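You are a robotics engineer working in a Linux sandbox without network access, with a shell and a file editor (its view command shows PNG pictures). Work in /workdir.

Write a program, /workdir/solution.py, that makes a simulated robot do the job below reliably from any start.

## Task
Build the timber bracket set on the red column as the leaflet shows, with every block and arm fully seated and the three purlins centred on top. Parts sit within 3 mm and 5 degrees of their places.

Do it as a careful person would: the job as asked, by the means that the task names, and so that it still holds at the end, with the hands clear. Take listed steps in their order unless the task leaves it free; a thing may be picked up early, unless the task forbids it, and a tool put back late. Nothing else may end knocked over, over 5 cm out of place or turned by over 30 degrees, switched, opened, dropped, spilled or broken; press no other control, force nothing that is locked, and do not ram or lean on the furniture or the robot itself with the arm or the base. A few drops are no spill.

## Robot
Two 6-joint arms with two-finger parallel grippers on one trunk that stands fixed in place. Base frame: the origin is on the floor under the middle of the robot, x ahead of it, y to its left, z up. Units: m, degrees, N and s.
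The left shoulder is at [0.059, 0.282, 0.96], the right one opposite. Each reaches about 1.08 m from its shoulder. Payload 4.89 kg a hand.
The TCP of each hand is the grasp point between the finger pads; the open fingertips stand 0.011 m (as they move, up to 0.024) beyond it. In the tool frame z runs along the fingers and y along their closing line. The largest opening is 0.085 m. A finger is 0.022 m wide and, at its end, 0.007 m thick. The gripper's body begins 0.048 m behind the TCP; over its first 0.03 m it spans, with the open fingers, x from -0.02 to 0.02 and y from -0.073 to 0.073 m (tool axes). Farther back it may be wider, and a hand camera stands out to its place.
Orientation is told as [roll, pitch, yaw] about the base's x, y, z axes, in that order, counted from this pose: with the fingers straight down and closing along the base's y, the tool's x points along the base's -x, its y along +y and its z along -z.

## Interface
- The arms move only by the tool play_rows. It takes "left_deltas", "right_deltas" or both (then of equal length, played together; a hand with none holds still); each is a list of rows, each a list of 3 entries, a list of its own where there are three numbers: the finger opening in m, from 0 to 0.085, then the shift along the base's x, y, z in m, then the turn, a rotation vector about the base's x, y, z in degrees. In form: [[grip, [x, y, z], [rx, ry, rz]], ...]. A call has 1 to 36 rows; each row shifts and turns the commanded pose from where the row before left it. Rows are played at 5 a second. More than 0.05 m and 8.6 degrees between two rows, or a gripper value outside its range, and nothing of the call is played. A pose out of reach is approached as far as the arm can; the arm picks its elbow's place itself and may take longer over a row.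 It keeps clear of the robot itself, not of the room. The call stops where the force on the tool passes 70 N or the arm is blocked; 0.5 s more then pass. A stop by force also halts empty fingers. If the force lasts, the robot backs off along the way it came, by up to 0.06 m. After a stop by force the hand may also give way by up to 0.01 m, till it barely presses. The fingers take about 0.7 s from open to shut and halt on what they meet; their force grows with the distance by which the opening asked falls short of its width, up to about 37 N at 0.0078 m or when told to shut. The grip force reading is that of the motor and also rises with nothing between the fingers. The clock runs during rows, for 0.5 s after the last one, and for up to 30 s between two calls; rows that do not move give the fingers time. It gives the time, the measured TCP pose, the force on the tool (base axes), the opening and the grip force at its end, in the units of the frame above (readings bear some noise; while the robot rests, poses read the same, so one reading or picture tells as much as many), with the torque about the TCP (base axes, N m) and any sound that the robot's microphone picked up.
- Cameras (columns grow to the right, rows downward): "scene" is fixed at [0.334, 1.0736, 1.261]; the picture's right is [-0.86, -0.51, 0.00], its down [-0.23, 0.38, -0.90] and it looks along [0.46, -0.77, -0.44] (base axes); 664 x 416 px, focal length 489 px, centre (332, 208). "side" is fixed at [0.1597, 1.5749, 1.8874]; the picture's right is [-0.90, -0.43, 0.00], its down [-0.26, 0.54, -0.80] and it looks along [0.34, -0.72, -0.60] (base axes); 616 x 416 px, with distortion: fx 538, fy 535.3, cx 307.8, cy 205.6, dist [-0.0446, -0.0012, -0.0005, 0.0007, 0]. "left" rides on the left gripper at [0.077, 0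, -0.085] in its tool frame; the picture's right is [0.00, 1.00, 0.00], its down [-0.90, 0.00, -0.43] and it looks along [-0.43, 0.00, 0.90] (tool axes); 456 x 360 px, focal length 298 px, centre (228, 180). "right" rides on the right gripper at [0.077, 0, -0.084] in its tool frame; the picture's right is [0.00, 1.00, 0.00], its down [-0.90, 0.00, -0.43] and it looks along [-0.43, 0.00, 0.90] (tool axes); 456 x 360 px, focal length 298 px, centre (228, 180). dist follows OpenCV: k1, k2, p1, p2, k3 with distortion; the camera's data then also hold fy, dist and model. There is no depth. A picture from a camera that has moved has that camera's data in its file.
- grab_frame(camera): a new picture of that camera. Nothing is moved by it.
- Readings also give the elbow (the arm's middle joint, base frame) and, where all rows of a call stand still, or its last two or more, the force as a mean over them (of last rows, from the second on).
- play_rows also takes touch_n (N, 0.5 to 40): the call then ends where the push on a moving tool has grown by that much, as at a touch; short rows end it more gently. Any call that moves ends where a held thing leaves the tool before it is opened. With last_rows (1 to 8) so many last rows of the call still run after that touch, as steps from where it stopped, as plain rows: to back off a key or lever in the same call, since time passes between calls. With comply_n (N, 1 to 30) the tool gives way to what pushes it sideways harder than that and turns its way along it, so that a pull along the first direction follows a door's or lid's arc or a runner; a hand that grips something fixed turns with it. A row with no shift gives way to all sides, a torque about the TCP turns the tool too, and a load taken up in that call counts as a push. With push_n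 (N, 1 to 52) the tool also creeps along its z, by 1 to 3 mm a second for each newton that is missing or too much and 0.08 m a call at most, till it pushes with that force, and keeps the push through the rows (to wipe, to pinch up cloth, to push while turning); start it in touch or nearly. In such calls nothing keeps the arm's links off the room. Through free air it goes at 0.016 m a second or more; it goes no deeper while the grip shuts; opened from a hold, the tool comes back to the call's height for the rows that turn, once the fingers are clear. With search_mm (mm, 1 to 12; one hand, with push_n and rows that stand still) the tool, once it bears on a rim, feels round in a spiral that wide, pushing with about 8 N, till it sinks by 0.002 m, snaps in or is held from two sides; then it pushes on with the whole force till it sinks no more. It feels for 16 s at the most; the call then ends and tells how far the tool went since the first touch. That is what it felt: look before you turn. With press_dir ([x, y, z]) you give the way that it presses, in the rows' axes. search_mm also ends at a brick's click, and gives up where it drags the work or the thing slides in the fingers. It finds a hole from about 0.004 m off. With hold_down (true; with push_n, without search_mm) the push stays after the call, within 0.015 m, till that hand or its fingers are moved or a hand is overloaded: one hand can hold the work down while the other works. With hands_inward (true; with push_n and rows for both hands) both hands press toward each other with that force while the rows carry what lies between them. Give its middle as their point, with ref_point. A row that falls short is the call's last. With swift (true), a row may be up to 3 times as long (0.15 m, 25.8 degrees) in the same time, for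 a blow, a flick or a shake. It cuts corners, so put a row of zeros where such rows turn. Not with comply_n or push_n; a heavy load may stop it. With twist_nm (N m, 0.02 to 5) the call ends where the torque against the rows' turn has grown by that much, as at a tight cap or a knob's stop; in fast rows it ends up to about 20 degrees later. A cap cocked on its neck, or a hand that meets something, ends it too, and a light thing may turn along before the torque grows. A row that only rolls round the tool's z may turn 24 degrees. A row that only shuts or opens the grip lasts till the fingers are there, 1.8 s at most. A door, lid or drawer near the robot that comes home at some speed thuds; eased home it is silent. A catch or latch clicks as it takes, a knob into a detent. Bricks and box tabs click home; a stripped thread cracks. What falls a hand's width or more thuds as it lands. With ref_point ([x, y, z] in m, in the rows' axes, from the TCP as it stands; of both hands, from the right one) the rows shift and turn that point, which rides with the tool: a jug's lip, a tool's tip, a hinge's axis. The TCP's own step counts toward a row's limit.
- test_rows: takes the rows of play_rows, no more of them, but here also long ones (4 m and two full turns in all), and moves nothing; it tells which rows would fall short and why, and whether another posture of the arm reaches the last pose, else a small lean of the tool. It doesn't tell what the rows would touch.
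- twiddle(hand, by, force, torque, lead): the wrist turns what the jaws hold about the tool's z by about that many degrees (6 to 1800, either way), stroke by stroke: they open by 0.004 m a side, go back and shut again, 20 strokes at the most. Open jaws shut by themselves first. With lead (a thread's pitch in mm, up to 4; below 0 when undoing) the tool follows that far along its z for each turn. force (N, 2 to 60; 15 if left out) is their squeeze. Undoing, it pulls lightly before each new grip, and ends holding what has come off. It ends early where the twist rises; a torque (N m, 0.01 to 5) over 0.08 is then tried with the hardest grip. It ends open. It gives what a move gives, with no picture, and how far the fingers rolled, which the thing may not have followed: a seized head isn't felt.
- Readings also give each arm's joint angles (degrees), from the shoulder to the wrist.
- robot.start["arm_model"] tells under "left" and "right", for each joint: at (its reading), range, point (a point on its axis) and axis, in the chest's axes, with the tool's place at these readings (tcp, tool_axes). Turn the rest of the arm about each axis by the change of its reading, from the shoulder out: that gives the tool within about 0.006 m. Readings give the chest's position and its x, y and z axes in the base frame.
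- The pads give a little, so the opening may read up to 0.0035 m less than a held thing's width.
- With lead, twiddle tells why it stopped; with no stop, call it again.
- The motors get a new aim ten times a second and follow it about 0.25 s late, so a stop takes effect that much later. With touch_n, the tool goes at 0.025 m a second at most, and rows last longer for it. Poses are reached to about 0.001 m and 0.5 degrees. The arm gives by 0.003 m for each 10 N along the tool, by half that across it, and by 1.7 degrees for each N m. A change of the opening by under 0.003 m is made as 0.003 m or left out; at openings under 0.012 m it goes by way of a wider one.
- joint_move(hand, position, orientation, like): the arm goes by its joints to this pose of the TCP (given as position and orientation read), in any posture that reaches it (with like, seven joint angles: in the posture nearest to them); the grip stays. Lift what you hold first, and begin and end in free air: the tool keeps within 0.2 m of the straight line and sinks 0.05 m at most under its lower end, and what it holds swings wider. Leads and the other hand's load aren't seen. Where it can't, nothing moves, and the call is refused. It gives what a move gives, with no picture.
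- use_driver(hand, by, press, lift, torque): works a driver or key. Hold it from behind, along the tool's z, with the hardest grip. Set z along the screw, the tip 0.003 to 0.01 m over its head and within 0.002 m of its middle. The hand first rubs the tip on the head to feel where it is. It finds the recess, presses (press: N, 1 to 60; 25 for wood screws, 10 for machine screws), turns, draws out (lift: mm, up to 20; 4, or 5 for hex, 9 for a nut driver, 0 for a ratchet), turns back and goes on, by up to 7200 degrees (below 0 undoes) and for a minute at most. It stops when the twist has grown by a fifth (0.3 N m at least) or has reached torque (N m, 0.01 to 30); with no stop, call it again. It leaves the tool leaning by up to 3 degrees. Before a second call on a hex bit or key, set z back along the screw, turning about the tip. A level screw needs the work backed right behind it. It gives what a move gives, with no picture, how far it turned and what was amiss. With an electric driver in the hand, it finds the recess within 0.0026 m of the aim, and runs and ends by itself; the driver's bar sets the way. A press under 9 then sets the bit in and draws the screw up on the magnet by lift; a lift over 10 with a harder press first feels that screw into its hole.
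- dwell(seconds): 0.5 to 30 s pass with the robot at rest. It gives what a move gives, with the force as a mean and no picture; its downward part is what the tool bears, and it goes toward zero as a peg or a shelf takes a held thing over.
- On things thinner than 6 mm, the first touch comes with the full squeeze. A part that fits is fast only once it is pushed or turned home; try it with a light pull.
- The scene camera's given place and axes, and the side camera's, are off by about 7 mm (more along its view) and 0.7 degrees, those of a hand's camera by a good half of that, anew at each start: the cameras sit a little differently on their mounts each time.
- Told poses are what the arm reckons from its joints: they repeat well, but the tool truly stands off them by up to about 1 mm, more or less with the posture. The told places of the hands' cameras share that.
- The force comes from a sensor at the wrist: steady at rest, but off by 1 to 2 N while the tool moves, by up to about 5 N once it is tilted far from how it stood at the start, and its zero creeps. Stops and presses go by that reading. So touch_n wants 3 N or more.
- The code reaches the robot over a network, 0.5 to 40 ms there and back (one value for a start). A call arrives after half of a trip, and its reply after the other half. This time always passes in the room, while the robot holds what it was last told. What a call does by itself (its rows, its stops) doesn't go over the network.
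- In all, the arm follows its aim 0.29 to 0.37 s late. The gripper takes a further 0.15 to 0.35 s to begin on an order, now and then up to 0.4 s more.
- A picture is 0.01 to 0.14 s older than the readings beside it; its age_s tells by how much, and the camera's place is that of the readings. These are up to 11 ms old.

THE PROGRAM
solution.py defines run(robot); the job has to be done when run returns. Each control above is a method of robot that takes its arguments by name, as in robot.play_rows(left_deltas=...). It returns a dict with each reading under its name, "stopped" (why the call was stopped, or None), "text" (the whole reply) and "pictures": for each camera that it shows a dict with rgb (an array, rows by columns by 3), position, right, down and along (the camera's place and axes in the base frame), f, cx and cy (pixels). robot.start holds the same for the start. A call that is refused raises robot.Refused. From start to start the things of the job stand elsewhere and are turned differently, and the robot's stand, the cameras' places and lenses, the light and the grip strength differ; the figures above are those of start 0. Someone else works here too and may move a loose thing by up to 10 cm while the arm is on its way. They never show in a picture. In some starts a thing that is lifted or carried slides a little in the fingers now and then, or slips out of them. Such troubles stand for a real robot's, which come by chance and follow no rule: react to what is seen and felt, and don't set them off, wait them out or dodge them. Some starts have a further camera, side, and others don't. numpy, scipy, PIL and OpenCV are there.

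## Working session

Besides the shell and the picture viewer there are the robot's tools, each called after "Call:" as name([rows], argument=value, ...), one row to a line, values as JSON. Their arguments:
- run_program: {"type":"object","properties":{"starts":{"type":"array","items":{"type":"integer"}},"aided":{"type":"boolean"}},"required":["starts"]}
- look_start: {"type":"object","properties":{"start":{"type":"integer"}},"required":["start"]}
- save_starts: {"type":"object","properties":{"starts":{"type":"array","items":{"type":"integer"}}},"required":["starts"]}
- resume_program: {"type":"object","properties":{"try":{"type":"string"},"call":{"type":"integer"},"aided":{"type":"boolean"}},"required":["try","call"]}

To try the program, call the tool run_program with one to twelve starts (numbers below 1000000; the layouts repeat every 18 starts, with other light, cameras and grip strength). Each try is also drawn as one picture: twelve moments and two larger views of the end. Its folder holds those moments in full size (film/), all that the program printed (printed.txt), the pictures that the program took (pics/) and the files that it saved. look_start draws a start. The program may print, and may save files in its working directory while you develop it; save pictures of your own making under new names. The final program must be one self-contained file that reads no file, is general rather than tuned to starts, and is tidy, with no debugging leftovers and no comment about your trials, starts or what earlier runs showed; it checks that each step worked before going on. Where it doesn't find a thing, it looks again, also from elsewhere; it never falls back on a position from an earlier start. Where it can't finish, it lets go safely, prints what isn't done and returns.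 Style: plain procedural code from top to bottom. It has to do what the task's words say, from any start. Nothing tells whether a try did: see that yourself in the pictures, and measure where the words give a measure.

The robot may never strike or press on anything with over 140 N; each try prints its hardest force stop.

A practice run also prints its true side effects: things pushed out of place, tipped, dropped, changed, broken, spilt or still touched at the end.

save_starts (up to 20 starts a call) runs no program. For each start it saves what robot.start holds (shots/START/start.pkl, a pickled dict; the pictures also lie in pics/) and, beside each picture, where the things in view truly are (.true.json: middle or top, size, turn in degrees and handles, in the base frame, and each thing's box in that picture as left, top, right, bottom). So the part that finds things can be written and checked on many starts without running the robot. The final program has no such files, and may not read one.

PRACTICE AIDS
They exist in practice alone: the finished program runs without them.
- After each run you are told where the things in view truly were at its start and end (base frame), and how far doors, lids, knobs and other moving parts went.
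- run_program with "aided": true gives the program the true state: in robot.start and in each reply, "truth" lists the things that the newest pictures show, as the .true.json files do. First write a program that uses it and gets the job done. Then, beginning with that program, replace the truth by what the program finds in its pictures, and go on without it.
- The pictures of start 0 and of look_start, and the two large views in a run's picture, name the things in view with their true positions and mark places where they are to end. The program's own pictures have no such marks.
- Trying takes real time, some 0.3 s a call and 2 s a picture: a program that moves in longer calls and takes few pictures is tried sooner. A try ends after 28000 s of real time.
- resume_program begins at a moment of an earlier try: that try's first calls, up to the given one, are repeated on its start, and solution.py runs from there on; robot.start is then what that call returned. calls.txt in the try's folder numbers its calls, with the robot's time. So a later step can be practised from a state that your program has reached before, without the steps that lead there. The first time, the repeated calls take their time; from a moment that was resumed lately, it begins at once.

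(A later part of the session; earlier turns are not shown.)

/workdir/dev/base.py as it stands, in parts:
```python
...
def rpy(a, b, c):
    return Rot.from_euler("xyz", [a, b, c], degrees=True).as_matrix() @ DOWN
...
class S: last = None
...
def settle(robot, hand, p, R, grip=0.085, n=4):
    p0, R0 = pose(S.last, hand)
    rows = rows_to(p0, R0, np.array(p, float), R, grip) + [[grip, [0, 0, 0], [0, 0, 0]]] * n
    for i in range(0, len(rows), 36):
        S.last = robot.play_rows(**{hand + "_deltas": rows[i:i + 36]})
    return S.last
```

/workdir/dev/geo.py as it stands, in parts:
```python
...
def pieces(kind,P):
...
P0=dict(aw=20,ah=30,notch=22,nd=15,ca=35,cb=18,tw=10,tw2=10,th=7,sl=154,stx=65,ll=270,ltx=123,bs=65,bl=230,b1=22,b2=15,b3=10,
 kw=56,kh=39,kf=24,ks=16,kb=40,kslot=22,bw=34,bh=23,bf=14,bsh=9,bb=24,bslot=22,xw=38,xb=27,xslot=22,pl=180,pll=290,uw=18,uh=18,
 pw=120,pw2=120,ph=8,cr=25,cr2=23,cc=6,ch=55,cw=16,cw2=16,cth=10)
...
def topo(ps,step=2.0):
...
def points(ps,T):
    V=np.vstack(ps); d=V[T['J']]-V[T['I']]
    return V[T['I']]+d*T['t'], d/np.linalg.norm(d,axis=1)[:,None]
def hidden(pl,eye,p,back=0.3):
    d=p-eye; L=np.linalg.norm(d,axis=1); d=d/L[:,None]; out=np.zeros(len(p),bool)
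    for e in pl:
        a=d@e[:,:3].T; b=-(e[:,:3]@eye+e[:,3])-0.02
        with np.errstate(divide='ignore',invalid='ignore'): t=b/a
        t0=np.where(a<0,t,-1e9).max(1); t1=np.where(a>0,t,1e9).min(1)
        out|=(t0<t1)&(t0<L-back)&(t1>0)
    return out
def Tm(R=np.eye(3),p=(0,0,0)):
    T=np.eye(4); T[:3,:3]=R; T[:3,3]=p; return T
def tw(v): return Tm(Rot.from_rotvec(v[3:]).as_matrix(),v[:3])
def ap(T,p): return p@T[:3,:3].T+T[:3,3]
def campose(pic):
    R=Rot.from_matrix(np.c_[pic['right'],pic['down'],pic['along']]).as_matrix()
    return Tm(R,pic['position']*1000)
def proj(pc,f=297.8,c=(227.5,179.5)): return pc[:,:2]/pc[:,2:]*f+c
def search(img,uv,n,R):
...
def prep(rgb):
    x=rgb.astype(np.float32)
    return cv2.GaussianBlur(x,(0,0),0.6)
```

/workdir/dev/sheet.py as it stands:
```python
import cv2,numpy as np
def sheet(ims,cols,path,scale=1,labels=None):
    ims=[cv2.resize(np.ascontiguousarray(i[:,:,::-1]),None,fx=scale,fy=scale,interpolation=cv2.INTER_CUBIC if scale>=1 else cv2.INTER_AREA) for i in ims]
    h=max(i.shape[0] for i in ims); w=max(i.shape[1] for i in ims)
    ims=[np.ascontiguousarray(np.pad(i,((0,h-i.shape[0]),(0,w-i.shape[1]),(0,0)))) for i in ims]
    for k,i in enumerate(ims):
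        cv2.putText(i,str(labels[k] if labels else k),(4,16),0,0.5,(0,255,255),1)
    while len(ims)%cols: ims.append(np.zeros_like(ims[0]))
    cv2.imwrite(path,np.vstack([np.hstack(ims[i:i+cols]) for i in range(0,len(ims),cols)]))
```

View /workdir/dev/a.png

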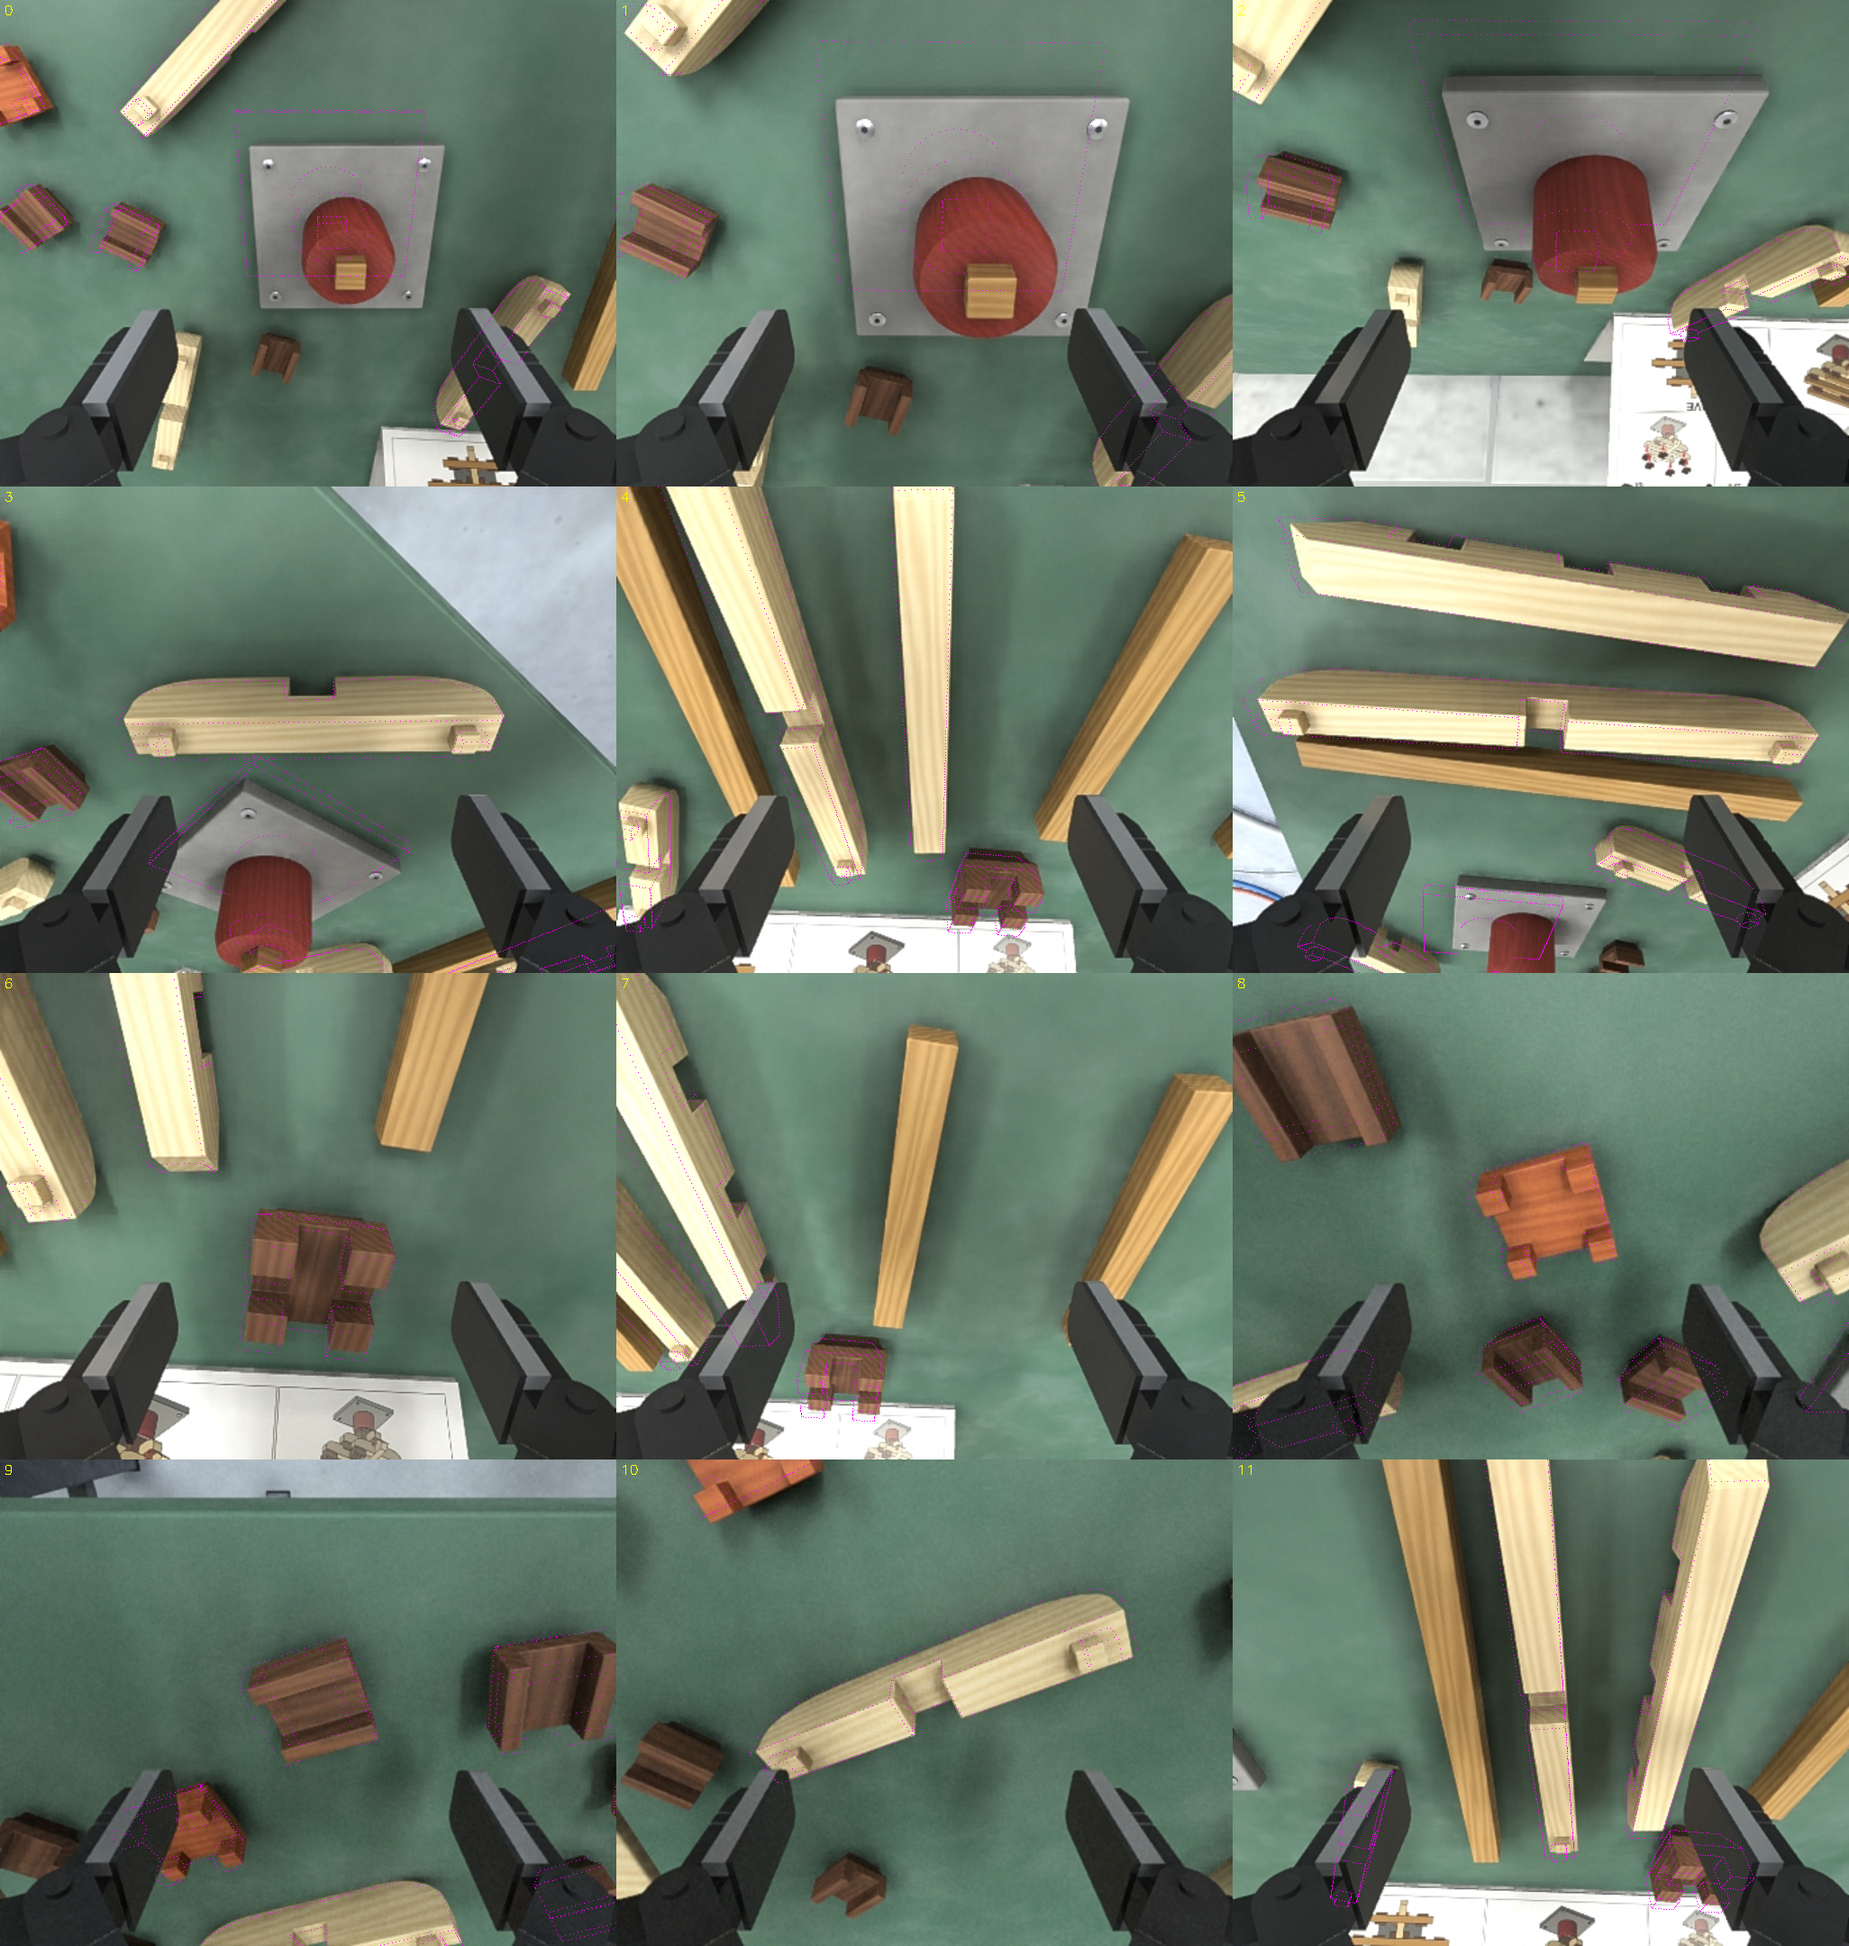

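```bash
cd /workdir/dev; cat > fitgeo.py <<'EOF'
from geo import *
from sheet import sheet
import sys,os
import scipy.sparse as sp
sh=pickle.load(open('geo.pkl','rb'))
def bp(k,u,v,z):
    C=campose(sh[k][3]); d=C[:3,:3]@[(u-227.5)/297.8,(v-179.5)/297.8,1]; return C[:3,3]+d*(z-C[2,3])/d[2]
s=456/625
def seg(k,a,b,z):
    p,q=bp(k,*a,z),bp(k,*b,z); print(np.linalg.norm(p-q)); return (*((p+q)/2)[:2],np.degrees(np.arctan2(*(q-p)[1::-1])))
pur=seg(35,((945-625)*s,(1060-988)*s),((901-625)*s,(1347-988)*s),758)
lp=seg(23,((1318-1250)*s,(770-494)*s),((1820-1250)*s,(825-494)*s),758)
print(pur,lp)
objs=[('column',817,162,0),('cap',966,535,172),('short',927,287,158),('crossing',687,88,131),('xblock',750,-254,112),('xblock',718,-53,-73),('block',674,-119,-169+90),('long',796,419,5),('short',841,-195,115),('beam',801,485,1),('block',678,-198,111+90),('block',803,-59,31+90),('block',817,7,-120+90),('purlin',*pur),('lpurlin',*lp)]
P=dict(P0); P['pl']=170; P['pll']=280
O=np.array([o[1:] for o in objs],float); O[:,2]=np.radians(O[:,2]); kinds=[o[0] for o in objs]
E={'left':np.zeros(6),'right':np.zeros(6)}; K=np.zeros((len(sh),6)); intr=np.array([297.8,227.5,179.5])
if os.path.exists('fit.pkl'): P,O,E,K,intr=pickle.load(open('fit.pkl','rb'))
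imgs=[prep(s[3]['rgb']) for s in sh]
fm=np.zeros((360,456),np.uint8)
for poly in ([(0,360),(0,315),(10,310),(60,255),(100,222),(132,222),(138,270),(100,360)],[(456,360),(456,315),(446,310),(396,255),(356,222),(328,222),(324,270),(360,360)]): cv2.fillPoly(fm,[np.array(poly)],1)
def W(o): return Tm(Rot.from_rotvec([0,0,o[2]]).as_matrix(),(o[0],o[1],740))
def cam(k,e,kk):
    C=campose(sh[k][3])@tw(e)
    return Tm(Rot.from_rotvec(kk[3:]).as_matrix()@C[:3,:3],C[:3,3]+kk[:3])
keys=list(P); nP=len(keys); nO=len(O)
iO=nP; iE=iO+3*nO; iK=iE+12; iI=iK+6*len(sh); N=iI+3
def step(R,free_shape,draw=None):
    global intr
    mod={}
    for kd in set(kinds):
        ps=pieces(kd,P); T=topo(ps,3.0 if kd not in('block','xblock','cap') else 1.5); p,d=points(ps,T); dp={}
        for i,key in enumerate(keys):
            q=points(pieces(kd,{**P,key:P[key]+.01}),T)[0]
            if np.abs(q-p).max()>0: dp[i]=(q-p)/.01
        mod[kd]=(T,p,d,dp)
    H=np.zeros((N,N)); g=np.zeros(N); allr=[]; out=[]
    for k in range(len(sh)):
        hand=sh[k][1]; C=cam(k,E[hand],K[k]); Ci=np.linalg.inv(C); im=cv2.resize(sh[k][3]['rgb'],None,fx=2,fy=2)
        near=[j for j in range(nO) if np.linalg.norm(np.r_[O[j,:2],760]-C[:3,3])<330]
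        for j in near:
            T,p,d,dp=mod[kinds[j]]; M=Ci@W(O[j]); eye=np.linalg.inv(M)[:3,3]
            f1=((eye-p)*T['n1']).sum(1)>0; f2=((eye-p)*T['n2']).sum(1)>0
            pc=ap(M,p); uv=proj(pc,intr[0],intr[1:])
            ok=(pc[:,2]>30)&(uv>6).all(1)&(uv<[450,354]).all(1)&(f1|f2)&~(T['smooth']&(f1==f2))&(np.linalg.norm(pc,axis=1)<280)
            ok[ok]=fm[uv[ok,1].astype(int),uv[ok,0].astype(int)]==0
            for m in near:
                if not ok.any(): break
                A=np.linalg.inv(W(O[m]))@W(O[j]); ok[ok]=~hidden(mod[kinds[m]][0]['planes'],ap(A,eye),ap(A,p[ok]))
            if ok.sum()<10: continue
            pr=lambda Mx,q=p[ok],I=None: proj(ap(Mx,q),*( (intr[0],intr[1:]) if I is None else (I[0],I[1:])))
            uv=uv[ok]; t=pr(M,p[ok]+d[ok]*.1)-uv; t/=np.linalg.norm(t,axis=1)[:,None]; n=np.c_[t[:,1],-t[:,0]]
            r,mag=search(imgs[k],uv,n,R)
            w=np.minimum(mag/15,1)**2*np.maximum(0,1-(r/R)**2)**2/(1+(r/(R/4))**2)
            cols=[];J=[]
            def add(i,u2,h): cols.append(i); J.append(((u2-uv)*n).sum(1)/h)
            for i,q in dp.items(): add(i,pr(M,p[ok]+q[ok]*.01),.01)
            for a in range(3): add(iO+3*j+a,pr(Ci@W(O[j]+np.eye(3)[a]*1e-4)),1e-4)
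            for a in range(6):
                e=np.eye(6)[a]*1e-5
                add(iE+6*(hand=='right')+a,pr(np.linalg.inv(cam(k,E[hand]+e,K[k]))@W(O[j])),1e-5)
                add(iK+6*k+a,pr(np.linalg.inv(cam(k,E[hand],K[k]+e))@W(O[j])),1e-5)
            for a in range(3): add(iI+a,pr(M,I=intr+np.eye(3)[a]*1e-3),1e-3)
            J=np.array(J).T; w=w/0.6**2
            H[np.ix_(cols,cols)]+=J.T@(J*w[:,None]); g[cols]+=J.T@(w*r); allr.append(r[w>.3])
            if draw and k in draw:
                for u,ww in zip(uv,w): cv2.circle(im,tuple(((u+.5)*2).astype(int).tolist()),0,(255,0,255) if ww>.8 else (0,255,255),1)
        if draw and k in draw: out.append(im)
    sig=np.r_[np.full(nP,1.0 if free_shape else 1e-4),np.tile([5,5,.1],nO),np.tile([5,5,5,.02,.02,.02],2),np.tile([.5,.5,.5,.001,.001,.001],len(sh)),[1e-3,1e-3,1e-3] if '-i' not in sys.argv else [5,5,5]]
    cur=np.r_[np.zeros(iE),E['left'],E['right'],K.ravel(),np.zeros(3)]
    x=np.linalg.solve(H+np.diag(sig**-2.),g-cur*sig**-2.)
    for i,key in enumerate(keys): P[key]+=x[i]
    O[:]+=x[iO:iE].reshape(-1,3); E['left']+=x[iE:iE+6]; E['right']+=x[iE+6:iK]; K[:]+=x[iK:iI].reshape(-1,6); intr=intr+x[iI:]
    r=np.concatenate(allr); print(R,len(r),np.median(np.abs(r)).round(3),flush=True)
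    if draw: sheet(out,2,'a.png')
if __name__=='__main__':
    for R,fs in eval(sys.argv[1]): step(R,fs)
    step(2,1,eval(sys.argv[2]))
    pickle.dump((P,O,E,K,intr),open('fit.pkl','wb'))
    np.set_printoptions(precision=2,suppress=True,linewidth=200)
    print({k:round(float(v),2) for k,v in P.items()}); print(intr)
    for h in E: print(h,E[h][:3],np.degrees(E[h][3:]))
    for kd,o in zip(kinds,O): print(kd,o[:2],np.degrees(o[2]).round(2))
    print('K rms',K[:,:3].std(0),np.degrees(K[:,3:]).std(0))
EOF
rm -f fit.pkl; time python3 fitgeo.py "[(12,0),(10,0),(8,0),(6,1),(6,1),(5,1),(4,1),(4,1),(3,1),(3,1),(2,1),(2,1)]" "[12,22,31,46]"
```

```text
184.90557030460505
295.7596779043238
(np.float64(811.0955438859771), np.float64(588.1796323388587), np.float64(-8.435032202557178)) (np.float64(818.626411748501), np.float64(370.85634887602964), np.float64(0.8148887238113849))
12 23768 2.677
10 25648 1.388
8 25849 0.836
6 25389 0.571
6 25808 0.336
5 25877 0.212
4 26241 0.176
4 26452 0.163
3 26219 0.151
3 26151 0.147
2 25443 0.135
2 25414 0.131
2 25423 0.129
{'aw': 19.99, 'ah': 29.18, 'notch': 20.77, 'nd': 14.91, 'ca': 33.9, 'cb': 17.6, 'tw': 11.73, 'tw2': 9.67, 'th': 6.75, 'sl': 153.86, 'stx': 63.11, 'll': 269.42, 'ltx': 121.01, 'bs': 61.92, 'bl': 229.23, 'b1': 19.85, 'b2': 15.65, 'b3': 11.63, 'kw': 55.61, 'kh': 38.05, 'kf': 23.51, 'ks': 14.34, 'kb': 39.36, 'kslot': 20.82, 'bw': 33.67, 'bh': 22.25, 'bf': 13.35, 'bsh': 8.23, 'bb': 25.24, 'bslot': 22.98, 'xw': 37.8, 'xb': 23.55, 'xslot': 20.9, 'pl': 173.03, 'pll': 281.77, 'uw': 19.79, 'uh': 18.99, 'pw': 124.84, 'pw2': 124.1, 'ph': 9.58, 'cr': 26.61, 'cr2': 25.2, 'cc': 5.99, 'ch': 57.22, 'cw': 15.02, 'cw2': 16.08, 'cth': 9.38}
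[297.8 227.5 179.5]
left [-0.85  0.53 -3.05] [-0.25 -0.45  0.19]
right [-1.94 -0.1  -3.9 ] [-0.01 -0.05 -0.09]
column [817.26 161.39] 0.13
cap [965.3  534.17] 171.81
short [927.36 285.83] 158.14
crossing [686.99  86.61] 130.76
xblock [ 750.03 -254.74] 111.78
xblock [717.67 -53.8 ] -72.84
block [ 674.05 -120.49] -78.82
long [796.43 417.89] 5.19
short [ 841.16 -196.37] 114.9
beam [800.96 483.57] 0.77
block [ 678.14 -198.91] 200.61
block [803.36 -60.38] 120.75
block [817.12   6.3 ] -29.76
purlin [807.05 585.25] -9.25
lpurlin [824.21 370.68] 0.11
K rms [0.36 0.32 0.66] [0.04 0.03 0.04]
real	0m12.467s
user	0m12.459s
sys	0m0.524s
```

View /workdir/dev/a.png

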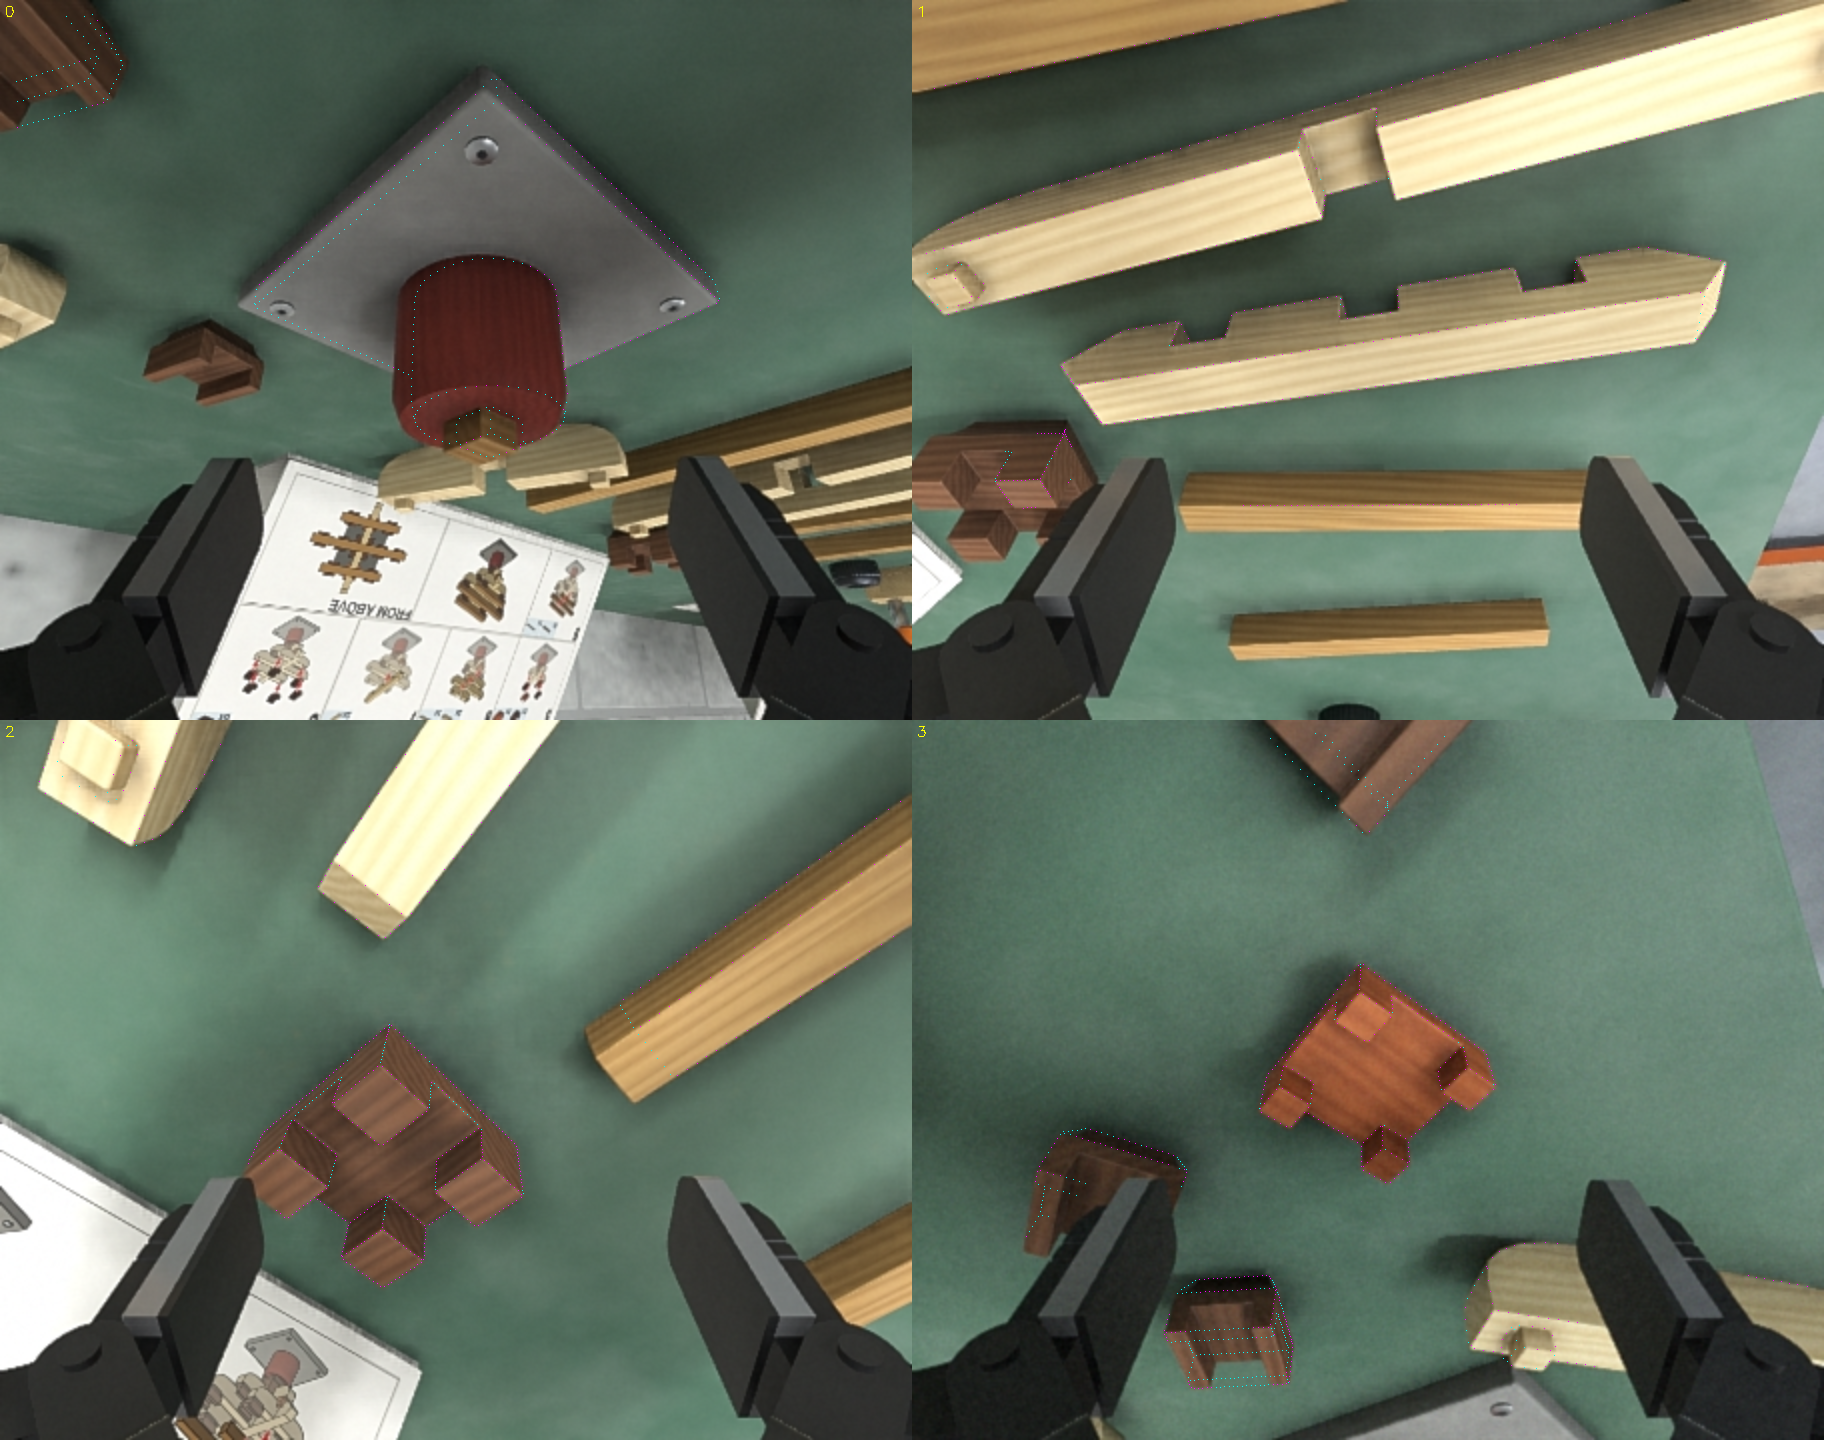

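```bash
cd /workdir/dev; python3 - <<'EOF'
import pickle,numpy as np
P,O,E,K,intr=pickle.load(open('fit.pkl','rb'))
P.update(pw=130,pw2=130,cr=28,cr2=25.5,cw=18,cw2=18,ch=58,pl=184,pll=300,bslot=20.8,ah=30,kh=39,bh=23,bf=14,kf=24,uh=20,cth=10)
O[0,:2]=816.5,158.7
for j in (6,10,11,12): O[j,2]-=np.pi/2
O[13,:2]=811.1,585; O[14,0]=818
K[:]=0
pickle.dump((P,O,E,K,intr),open('fit.pkl','wb'))
EOF
time python3 fitgeo.py "[(6,0),(6,1),(6,1),(5,1),(4,1),(4,1),(3,1),(3,1),(2,1),(2,1),(2,1),(2,1),(2,1)]" "[12,26,51,56]" -i
```

```text
184.90557030460505
295.7596779043238
(np.float64(811.0955438859771), np.float64(588.1796323388587), np.float64(-8.435032202557178)) (np.float64(818.626411748501), np.float64(370.85634887602964), np.float64(0.8148887238113849))
6 29707 0.789
6 29437 0.299
6 30452 0.169
5 31294 0.164
4 31989 0.153
4 32072 0.145
3 32081 0.141
3 32108 0.138
2 31669 0.133
2 31645 0.13
2 31598 0.128
2 31649 0.128
2 31686 0.127
2 31695 0.127
{'aw': 20.01, 'ah': 29.21, 'notch': 20.77, 'nd': 14.92, 'ca': 33.52, 'cb': 17.78, 'tw': 9.56, 'tw2': 9.71, 'th': 6.78, 'sl': 153.84, 'stx': 61.99, 'll': 269.72, 'ltx': 119.98, 'bs': 62.0, 'bl': 229.47, 'b1': 19.84, 'b2': 15.67, 'b3': 11.63, 'kw': 55.67, 'kh': 38.09, 'kf': 23.55, 'ks': 14.36, 'kb': 39.81, 'kslot': 20.84, 'bw': 33.69, 'bh': 22.13, 'bf': 13.26, 'bsh': 8.19, 'bb': 25.37, 'bslot': 20.91, 'xw': 37.79, 'xb': 14.28, 'xslot': 20.9, 'pl': 189.31, 'pll': 299.49, 'uw': 19.79, 'uh': 19.02, 'pw': 129.63, 'pw2': 129.63, 'ph': 10.18, 'cr': 29.84, 'cr2': 27.0, 'cc': 7.73, 'ch': 59.23, 'cw': 17.83, 'cw2': 17.76, 'cth': 10.63}
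[297.69 227.59 179.61]
left [-0.68  0.68 -3.43] [-0.26 -0.53  0.25]
right [-1.86 -0.11 -3.74] [-0.02 -0.05 -0.1 ]
column [819.92 158.66] 0.0
cap [965.39 534.06] 171.72
short [926.83 285.58] 158.03
crossing [687.12  86.74] 130.65
xblock [ 749.95 -254.55] 111.77
xblock [717.64 -53.63] -72.85
block [ 674.01 -120.31] -168.83
long [796.12 417.93] 5.09
short [ 841.04 -196.2 ] 114.89
beam [800.78 483.66] 0.68
block [ 678.05 -198.76] 110.59
block [803.15 -60.16] 30.82
block [816.76   6.42] -119.86
purlin [811.69 584.66] -9.34
lpurlin [814.99 370.63] 0.01
K rms [0.15 0.17 0.15] [0.03 0.03 0.02]
real	0m12.376s
user	0m12.453s
sys	0m0.458s
```

View /workdir/dev/a.png

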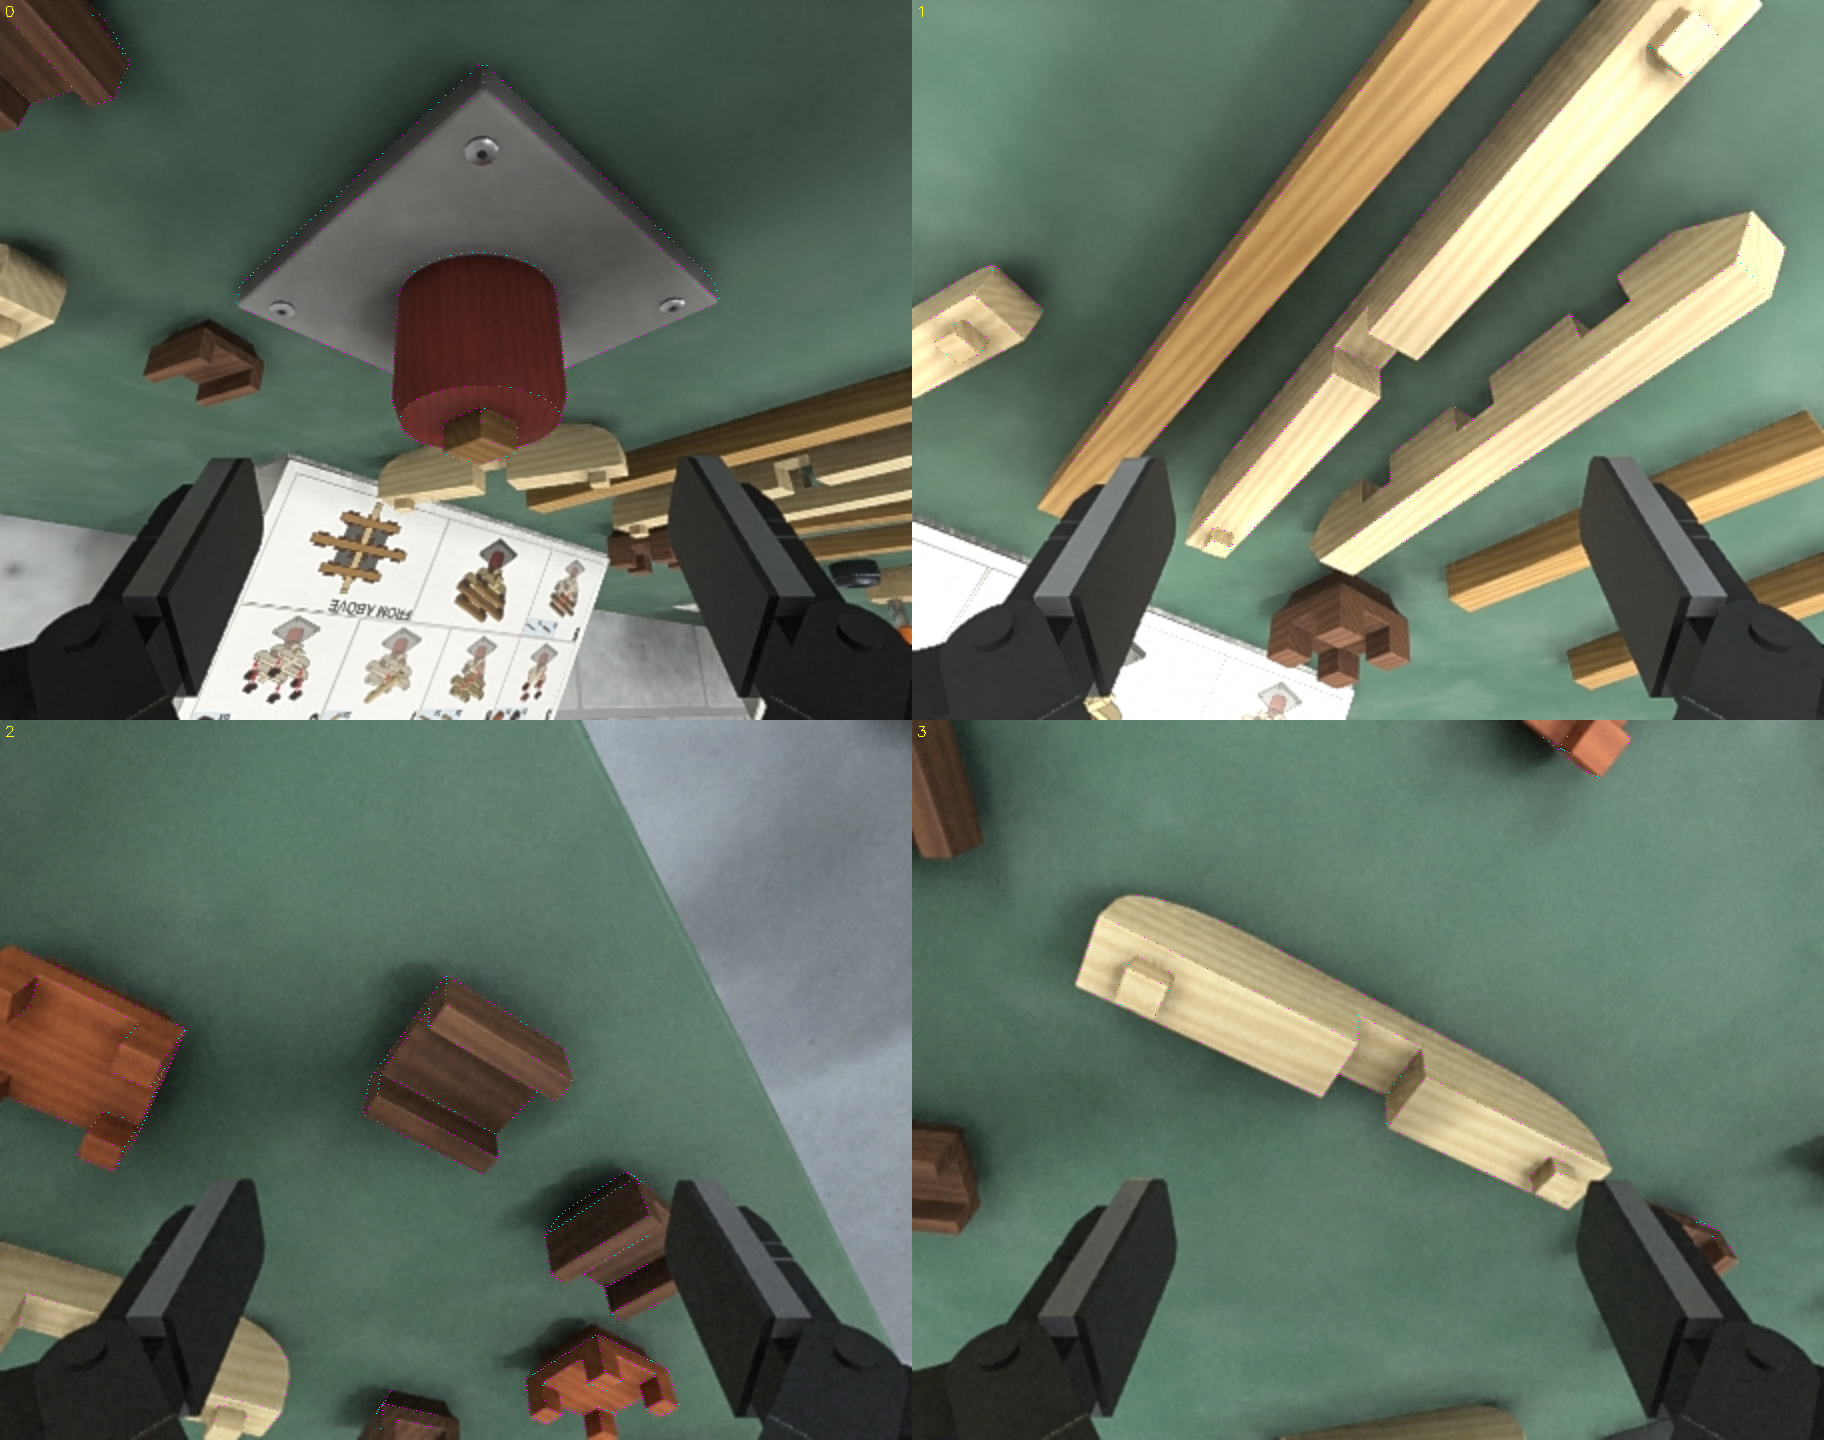

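```bash
cd /workdir/dev; cat > col.py <<'EOF'
from geo import *
import json,glob
for s in range(18):
    d=pickle.load(open(f'../shots/{s}/start.pkl','rb')); best=None
    for c in ('left','right'):
        pic=d['pictures'][c]; x=pic['rgb'].astype(float)+5
        m=((x[...,0]>1.7*x[...,1])&(x[...,2]>0.8*x[...,1])&(x[...,0]>50)).astype(np.uint8)
        m=cv2.morphologyEx(m,cv2.MORPH_OPEN,np.ones((5,5)))
        n,l,st,ce=cv2.connectedComponentsWithStats(m)
        if n<2: continue
        i=1+st[1:,4].argmax(); C=campose(pic); r=C[:3,:3]@[(ce[i,0]-227.5)/297.8,(ce[i,1]-179.5)/297.8,1]; p=C[:3,3]+r*(775-C[2,3])/r[2]
        if best is None or st[i,4]>best[0]: best=(st[i,4],p)
    p=best[1]
    T={}
    for f in glob.glob(f'../shots/{s}/pics/*.true.json'):
        for t in json.load(open(f))['things']: T[(t['name'],tuple(t['centre']))]=t
    far=[]
    for t in T.values():
        c=np.array(t['centre'][:2])*1000; dl,dr=np.linalg.norm(c-[60,420]),np.linalg.norm(c-[60,-420])
        if min(dl,dr)>905: far.append((t['name'][:5],c.astype(int).tolist(),int(t['yaw']),int(dl),int(dr)))
    nl=sum(np.linalg.norm(np.array(t['centre'][:2])*1000-[60,420])>905 for t in T.values())
    print(s,p[:2].round(),'L',np.linalg.norm(p[:2]-[60,420]).round(),'R',np.linalg.norm(p[:2]-[60,-420]).round(),'beyond left',nl,far)
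EOF
python3 col.py
```

```text
0 [811. 168.] L 792.0 R 953.0 beyond left 7 [('large', [966, 535], 172, 913, 1316), ('beari', [996, -245], 137, 1148, 952), ('short', [981, 15], -16, 1006, 1018), ('beari', [933, 106], 163, 927, 1019)]
1 [841.  14.] L 880.0 R 894.0 beyond left 10 [('cross', [1026, -198], -120, 1146, 991), ('cross', [943, -5], 169, 979, 975), ('beari', [1006, -87], 20, 1073, 1002)]
2 [766.  57.] L 794.0 R 852.0 beyond left 10 [('large', [969, 477], -37, 910, 1277), ('cross', [990, -196], -96, 1115, 956), ('short', [936, -68], -179, 1002, 944), ('beari', [906, 90], -167, 908, 987), ('beari', [936, -140], -9, 1039, 919)]
3 [759. 147.] L 750.0 R 900.0 beyond left 6 [('short', [913, 72], -170, 921, 984), ('beari', [976, -161], -30, 1084, 951)]
4 [816. 116.] L 814.0 R 927.0 beyond left 8 [('large', [976, 600], -57, 933, 1370), ('short', [1004, 76], -155, 1005, 1067), ('beari', [934, -112], -89, 1023, 926)]
5 [808. 115.] L 808.0 R 920.0 beyond left 10 [('cross', [995, -114], 175, 1076, 983), ('short', [1010, -309], 127, 1198, 957), ('short', [985, 15], -161, 1009, 1022), ('beari', [927, -115], 61, 1018, 919)]
6 [765.  69.] L 788.0 R 858.0 beyond left 7 [('short', [961, -210], -81, 1099, 925), ('beari', [954, -91], 157, 1029, 952)]
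7 [798.  82.] L 812.0 R 893.0 beyond left 6 [('beari', [968, -219], -75, 1110, 929)]
8 [764.  13.] L 813.0 R 827.0 beyond left 9 [('beari', [947, 40], -52, 964, 999)]
9 [762.  55.] L 791.0 R 847.0 beyond left 6 [('beari', [1004, -158], 21, 1106, 979)]
10 [759.  63.] L 785.0 R 849.0 beyond left 8 [('cross', [955, -94], 85, 1032, 952), ('beari', [1002, -272], 66, 1169, 954), ('beari', [1022, -135], -12, 1111, 1004)]
11 [756.  11.] L 808.0 R 819.0 beyond left 8 [('cross', [920, -38], 152, 974, 941), ('short', [1041, -276], -27, 1202, 991)]
12 [767.  60.] L 794.0 R 855.0 beyond left 11 [('cross', [902, -12], -51, 946, 935), ('beari', [939, -154], -96, 1049, 918), ('short', [956, -98], 175, 1034, 952), ('beari', [991, -252], 57, 1148, 946)]
13 [819. 114.] L 818.0 R 928.0 beyond left 8 [('cross', [1063, -145], 14, 1151, 1040), ('beari', [1000, -61], -32, 1056, 1007), ('beari', [932, -172], 44, 1053, 906), ('beari', [1008, -262], -61, 1167, 961)]
14 [819.  15.] L 860.0 R 875.0 beyond left 9 [('short', [1020, -280], 80, 1188, 971), ('beari', [961, -78], -129, 1029, 963)]
15 [766. -41.] L 843.0 R 801.0 beyond left 10 [('cross', [999, -330], -78, 1201, 943), ('beari', [994, -185], -65, 1112, 963)]
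16 [759.  55.] L 788.0 R 845.0 beyond left 7 [('cross', [911, -94], 23, 994, 911), ('short', [980, -33], 105, 1025, 998)]
17 [837.  27.] L 871.0 R 896.0 beyond left 10 [('short', [978, 18], 95, 1002, 1017), ('cross', [957, -275], 103, 1134, 908), ('short', [972, -163], 52, 1082, 947)]
```

```bash
cd /workdir; cat dev/base.py > solution.py; cat >> solution.py <<'EOF'
def run(robot):
    S.last = robot.start
    shots = []
    def snap(hand, tag):
        r = robot.grab_frame(camera=hand)
        shots.append((tag, hand, {k: v for k, v in S.last.items() if k != "pictures"}, r["pictures"][hand]))
    def show(tag, hand):
        r = S.last
        print(tag, r["clock"], r[hand + "_position"], r[hand + "_orientation"], r[hand + "_wrist_force"], r[hand + "_moment"], r[hand + "_grip_width"], r[hand + "_grasp_force"], r["stopped"])
    Z = [0, 0, 0]
    def rows(hand, rr, **kw):
        S.last = robot.play_rows(**{hand + "_deltas": rr}, **kw)
    settle(robot, "left", [0.82, 0.16, 0.90], rpy(0, 0, 0)); show("arrive", "left")
    for i in range(3):
        rows("left", [[0.085, Z, Z]] * 3); show("still", "left")
    for d in [[0.0002, 0, 0]] * 5 + [[-0.0002, 0, 0]] * 5 + [[0, 0.0002, 0]] * 4 + [[0, -0.0002, 0]] * 4 + [[0, 0, -0.0003]] * 3 + [[0, 0, -0.03], [0, 0, 0.03]]:
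        rows("left", [[0.085, d, Z]] + [[0.085, Z, Z]] * 2); show(str(d), "left")
    for d in [0.1, 0.1, 0.1, -0.1, -0.1, -0.1]:
        rows("left", [[0.085, Z, [0, 0, d]]] + [[0.085, Z, Z]] * 2); show("turn" + str(d), "left")
    settle(robot, "left", [0.65, 0.3, 1.0], rpy(0, 0, 0))
    R = rpy(0, 0, -69.4)
    settle(robot, "right", [0.678, -0.1985, 0.85], R, 0.05); show("above", "right"); snap("right", "above")
    settle(robot, "right", [0.678, -0.1985, 0.769], R, 0.05); show("down", "right"); snap("right", "down")
    rows("right", [[0.0, Z, Z]] * 3); show("shut", "right"); print(S.last["text"]); snap("right", "shut")
    settle(robot, "right", [0.678, -0.1985, 0.85], R, 0.0); show("lift", "right"); snap("right", "lift")
    settle(robot, "right", [0.65, -0.05, 1.0], rpy(80, 0, 0), 0.0); show("show", "right"); snap("right", "show")
    t = np.array([0.65, -0.025, 0.996])
    for roll, pitch, dist in ((-90, 0, 0.16), (-70, -20, 0.16), (-30, 0, 0.2), (-10, 0, 0.22)):
        Rl = rpy(roll, pitch, 0)
        p = t - dist * (Rl @ np.array([-0.431, 0, 0.902])) - Rl @ np.array([0.077, 0, -0.085])
        settle(robot, "left", p, Rl); show("view", "left"); snap("left", "under")
    settle(robot, "left", [0.65, 0.3, 1.0], rpy(0, 0, 0))
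    settle(robot, "right", [0.678, -0.1985, 0.85], R, 0.0)
    settle(robot, "right", [0.678, -0.1985, 0.772], R, 0.0); show("near", "right")
    for i in range(8):
        rows("right", [[0.0, [0, 0, -0.0007], Z]] + [[0.0, Z, Z]] * 2); show("step", "right")
    rows("right", [[0.0, [0, 0, 0.002], Z]] + [[0.0, Z, Z]] * 2); show("back", "right")
    rows("right", [[0.045, Z, Z]] * 3); show("open", "right")
    settle(robot, "right", [0.678, -0.1985, 0.85], R, 0.045); snap("right", "after")
    for g in (0.085, 0.06, 0.034, 0.02):
        rows("right", [[g, Z, Z]] * 4); show("grip", "right"); snap("right", "grip")
    settle(robot, "right", [0.65, -0.05, 1.0], rpy(0, 0, 0), 0.034)
    Rl = rpy(-75, 0, 0); t = np.array([0.65, -0.05, 1.04])
    for yaw, g in ((90, 0.034), (90, 0.06), (0, 0.034)):
        settle(robot, "right", [0.65, -0.05, 1.0], rpy(0, 0, yaw), g)
        p = t - 0.27 * (Rl @ np.array([-0.431, 0, 0.902])) - Rl @ np.array([0.077, 0, -0.085])
        settle(robot, "left", p, Rl); show("view", "left"); snap("left", "gripper")
    pickle.dump(shots, open("shots.pkl", "wb"))
EOF
```

```text
(no output)
```

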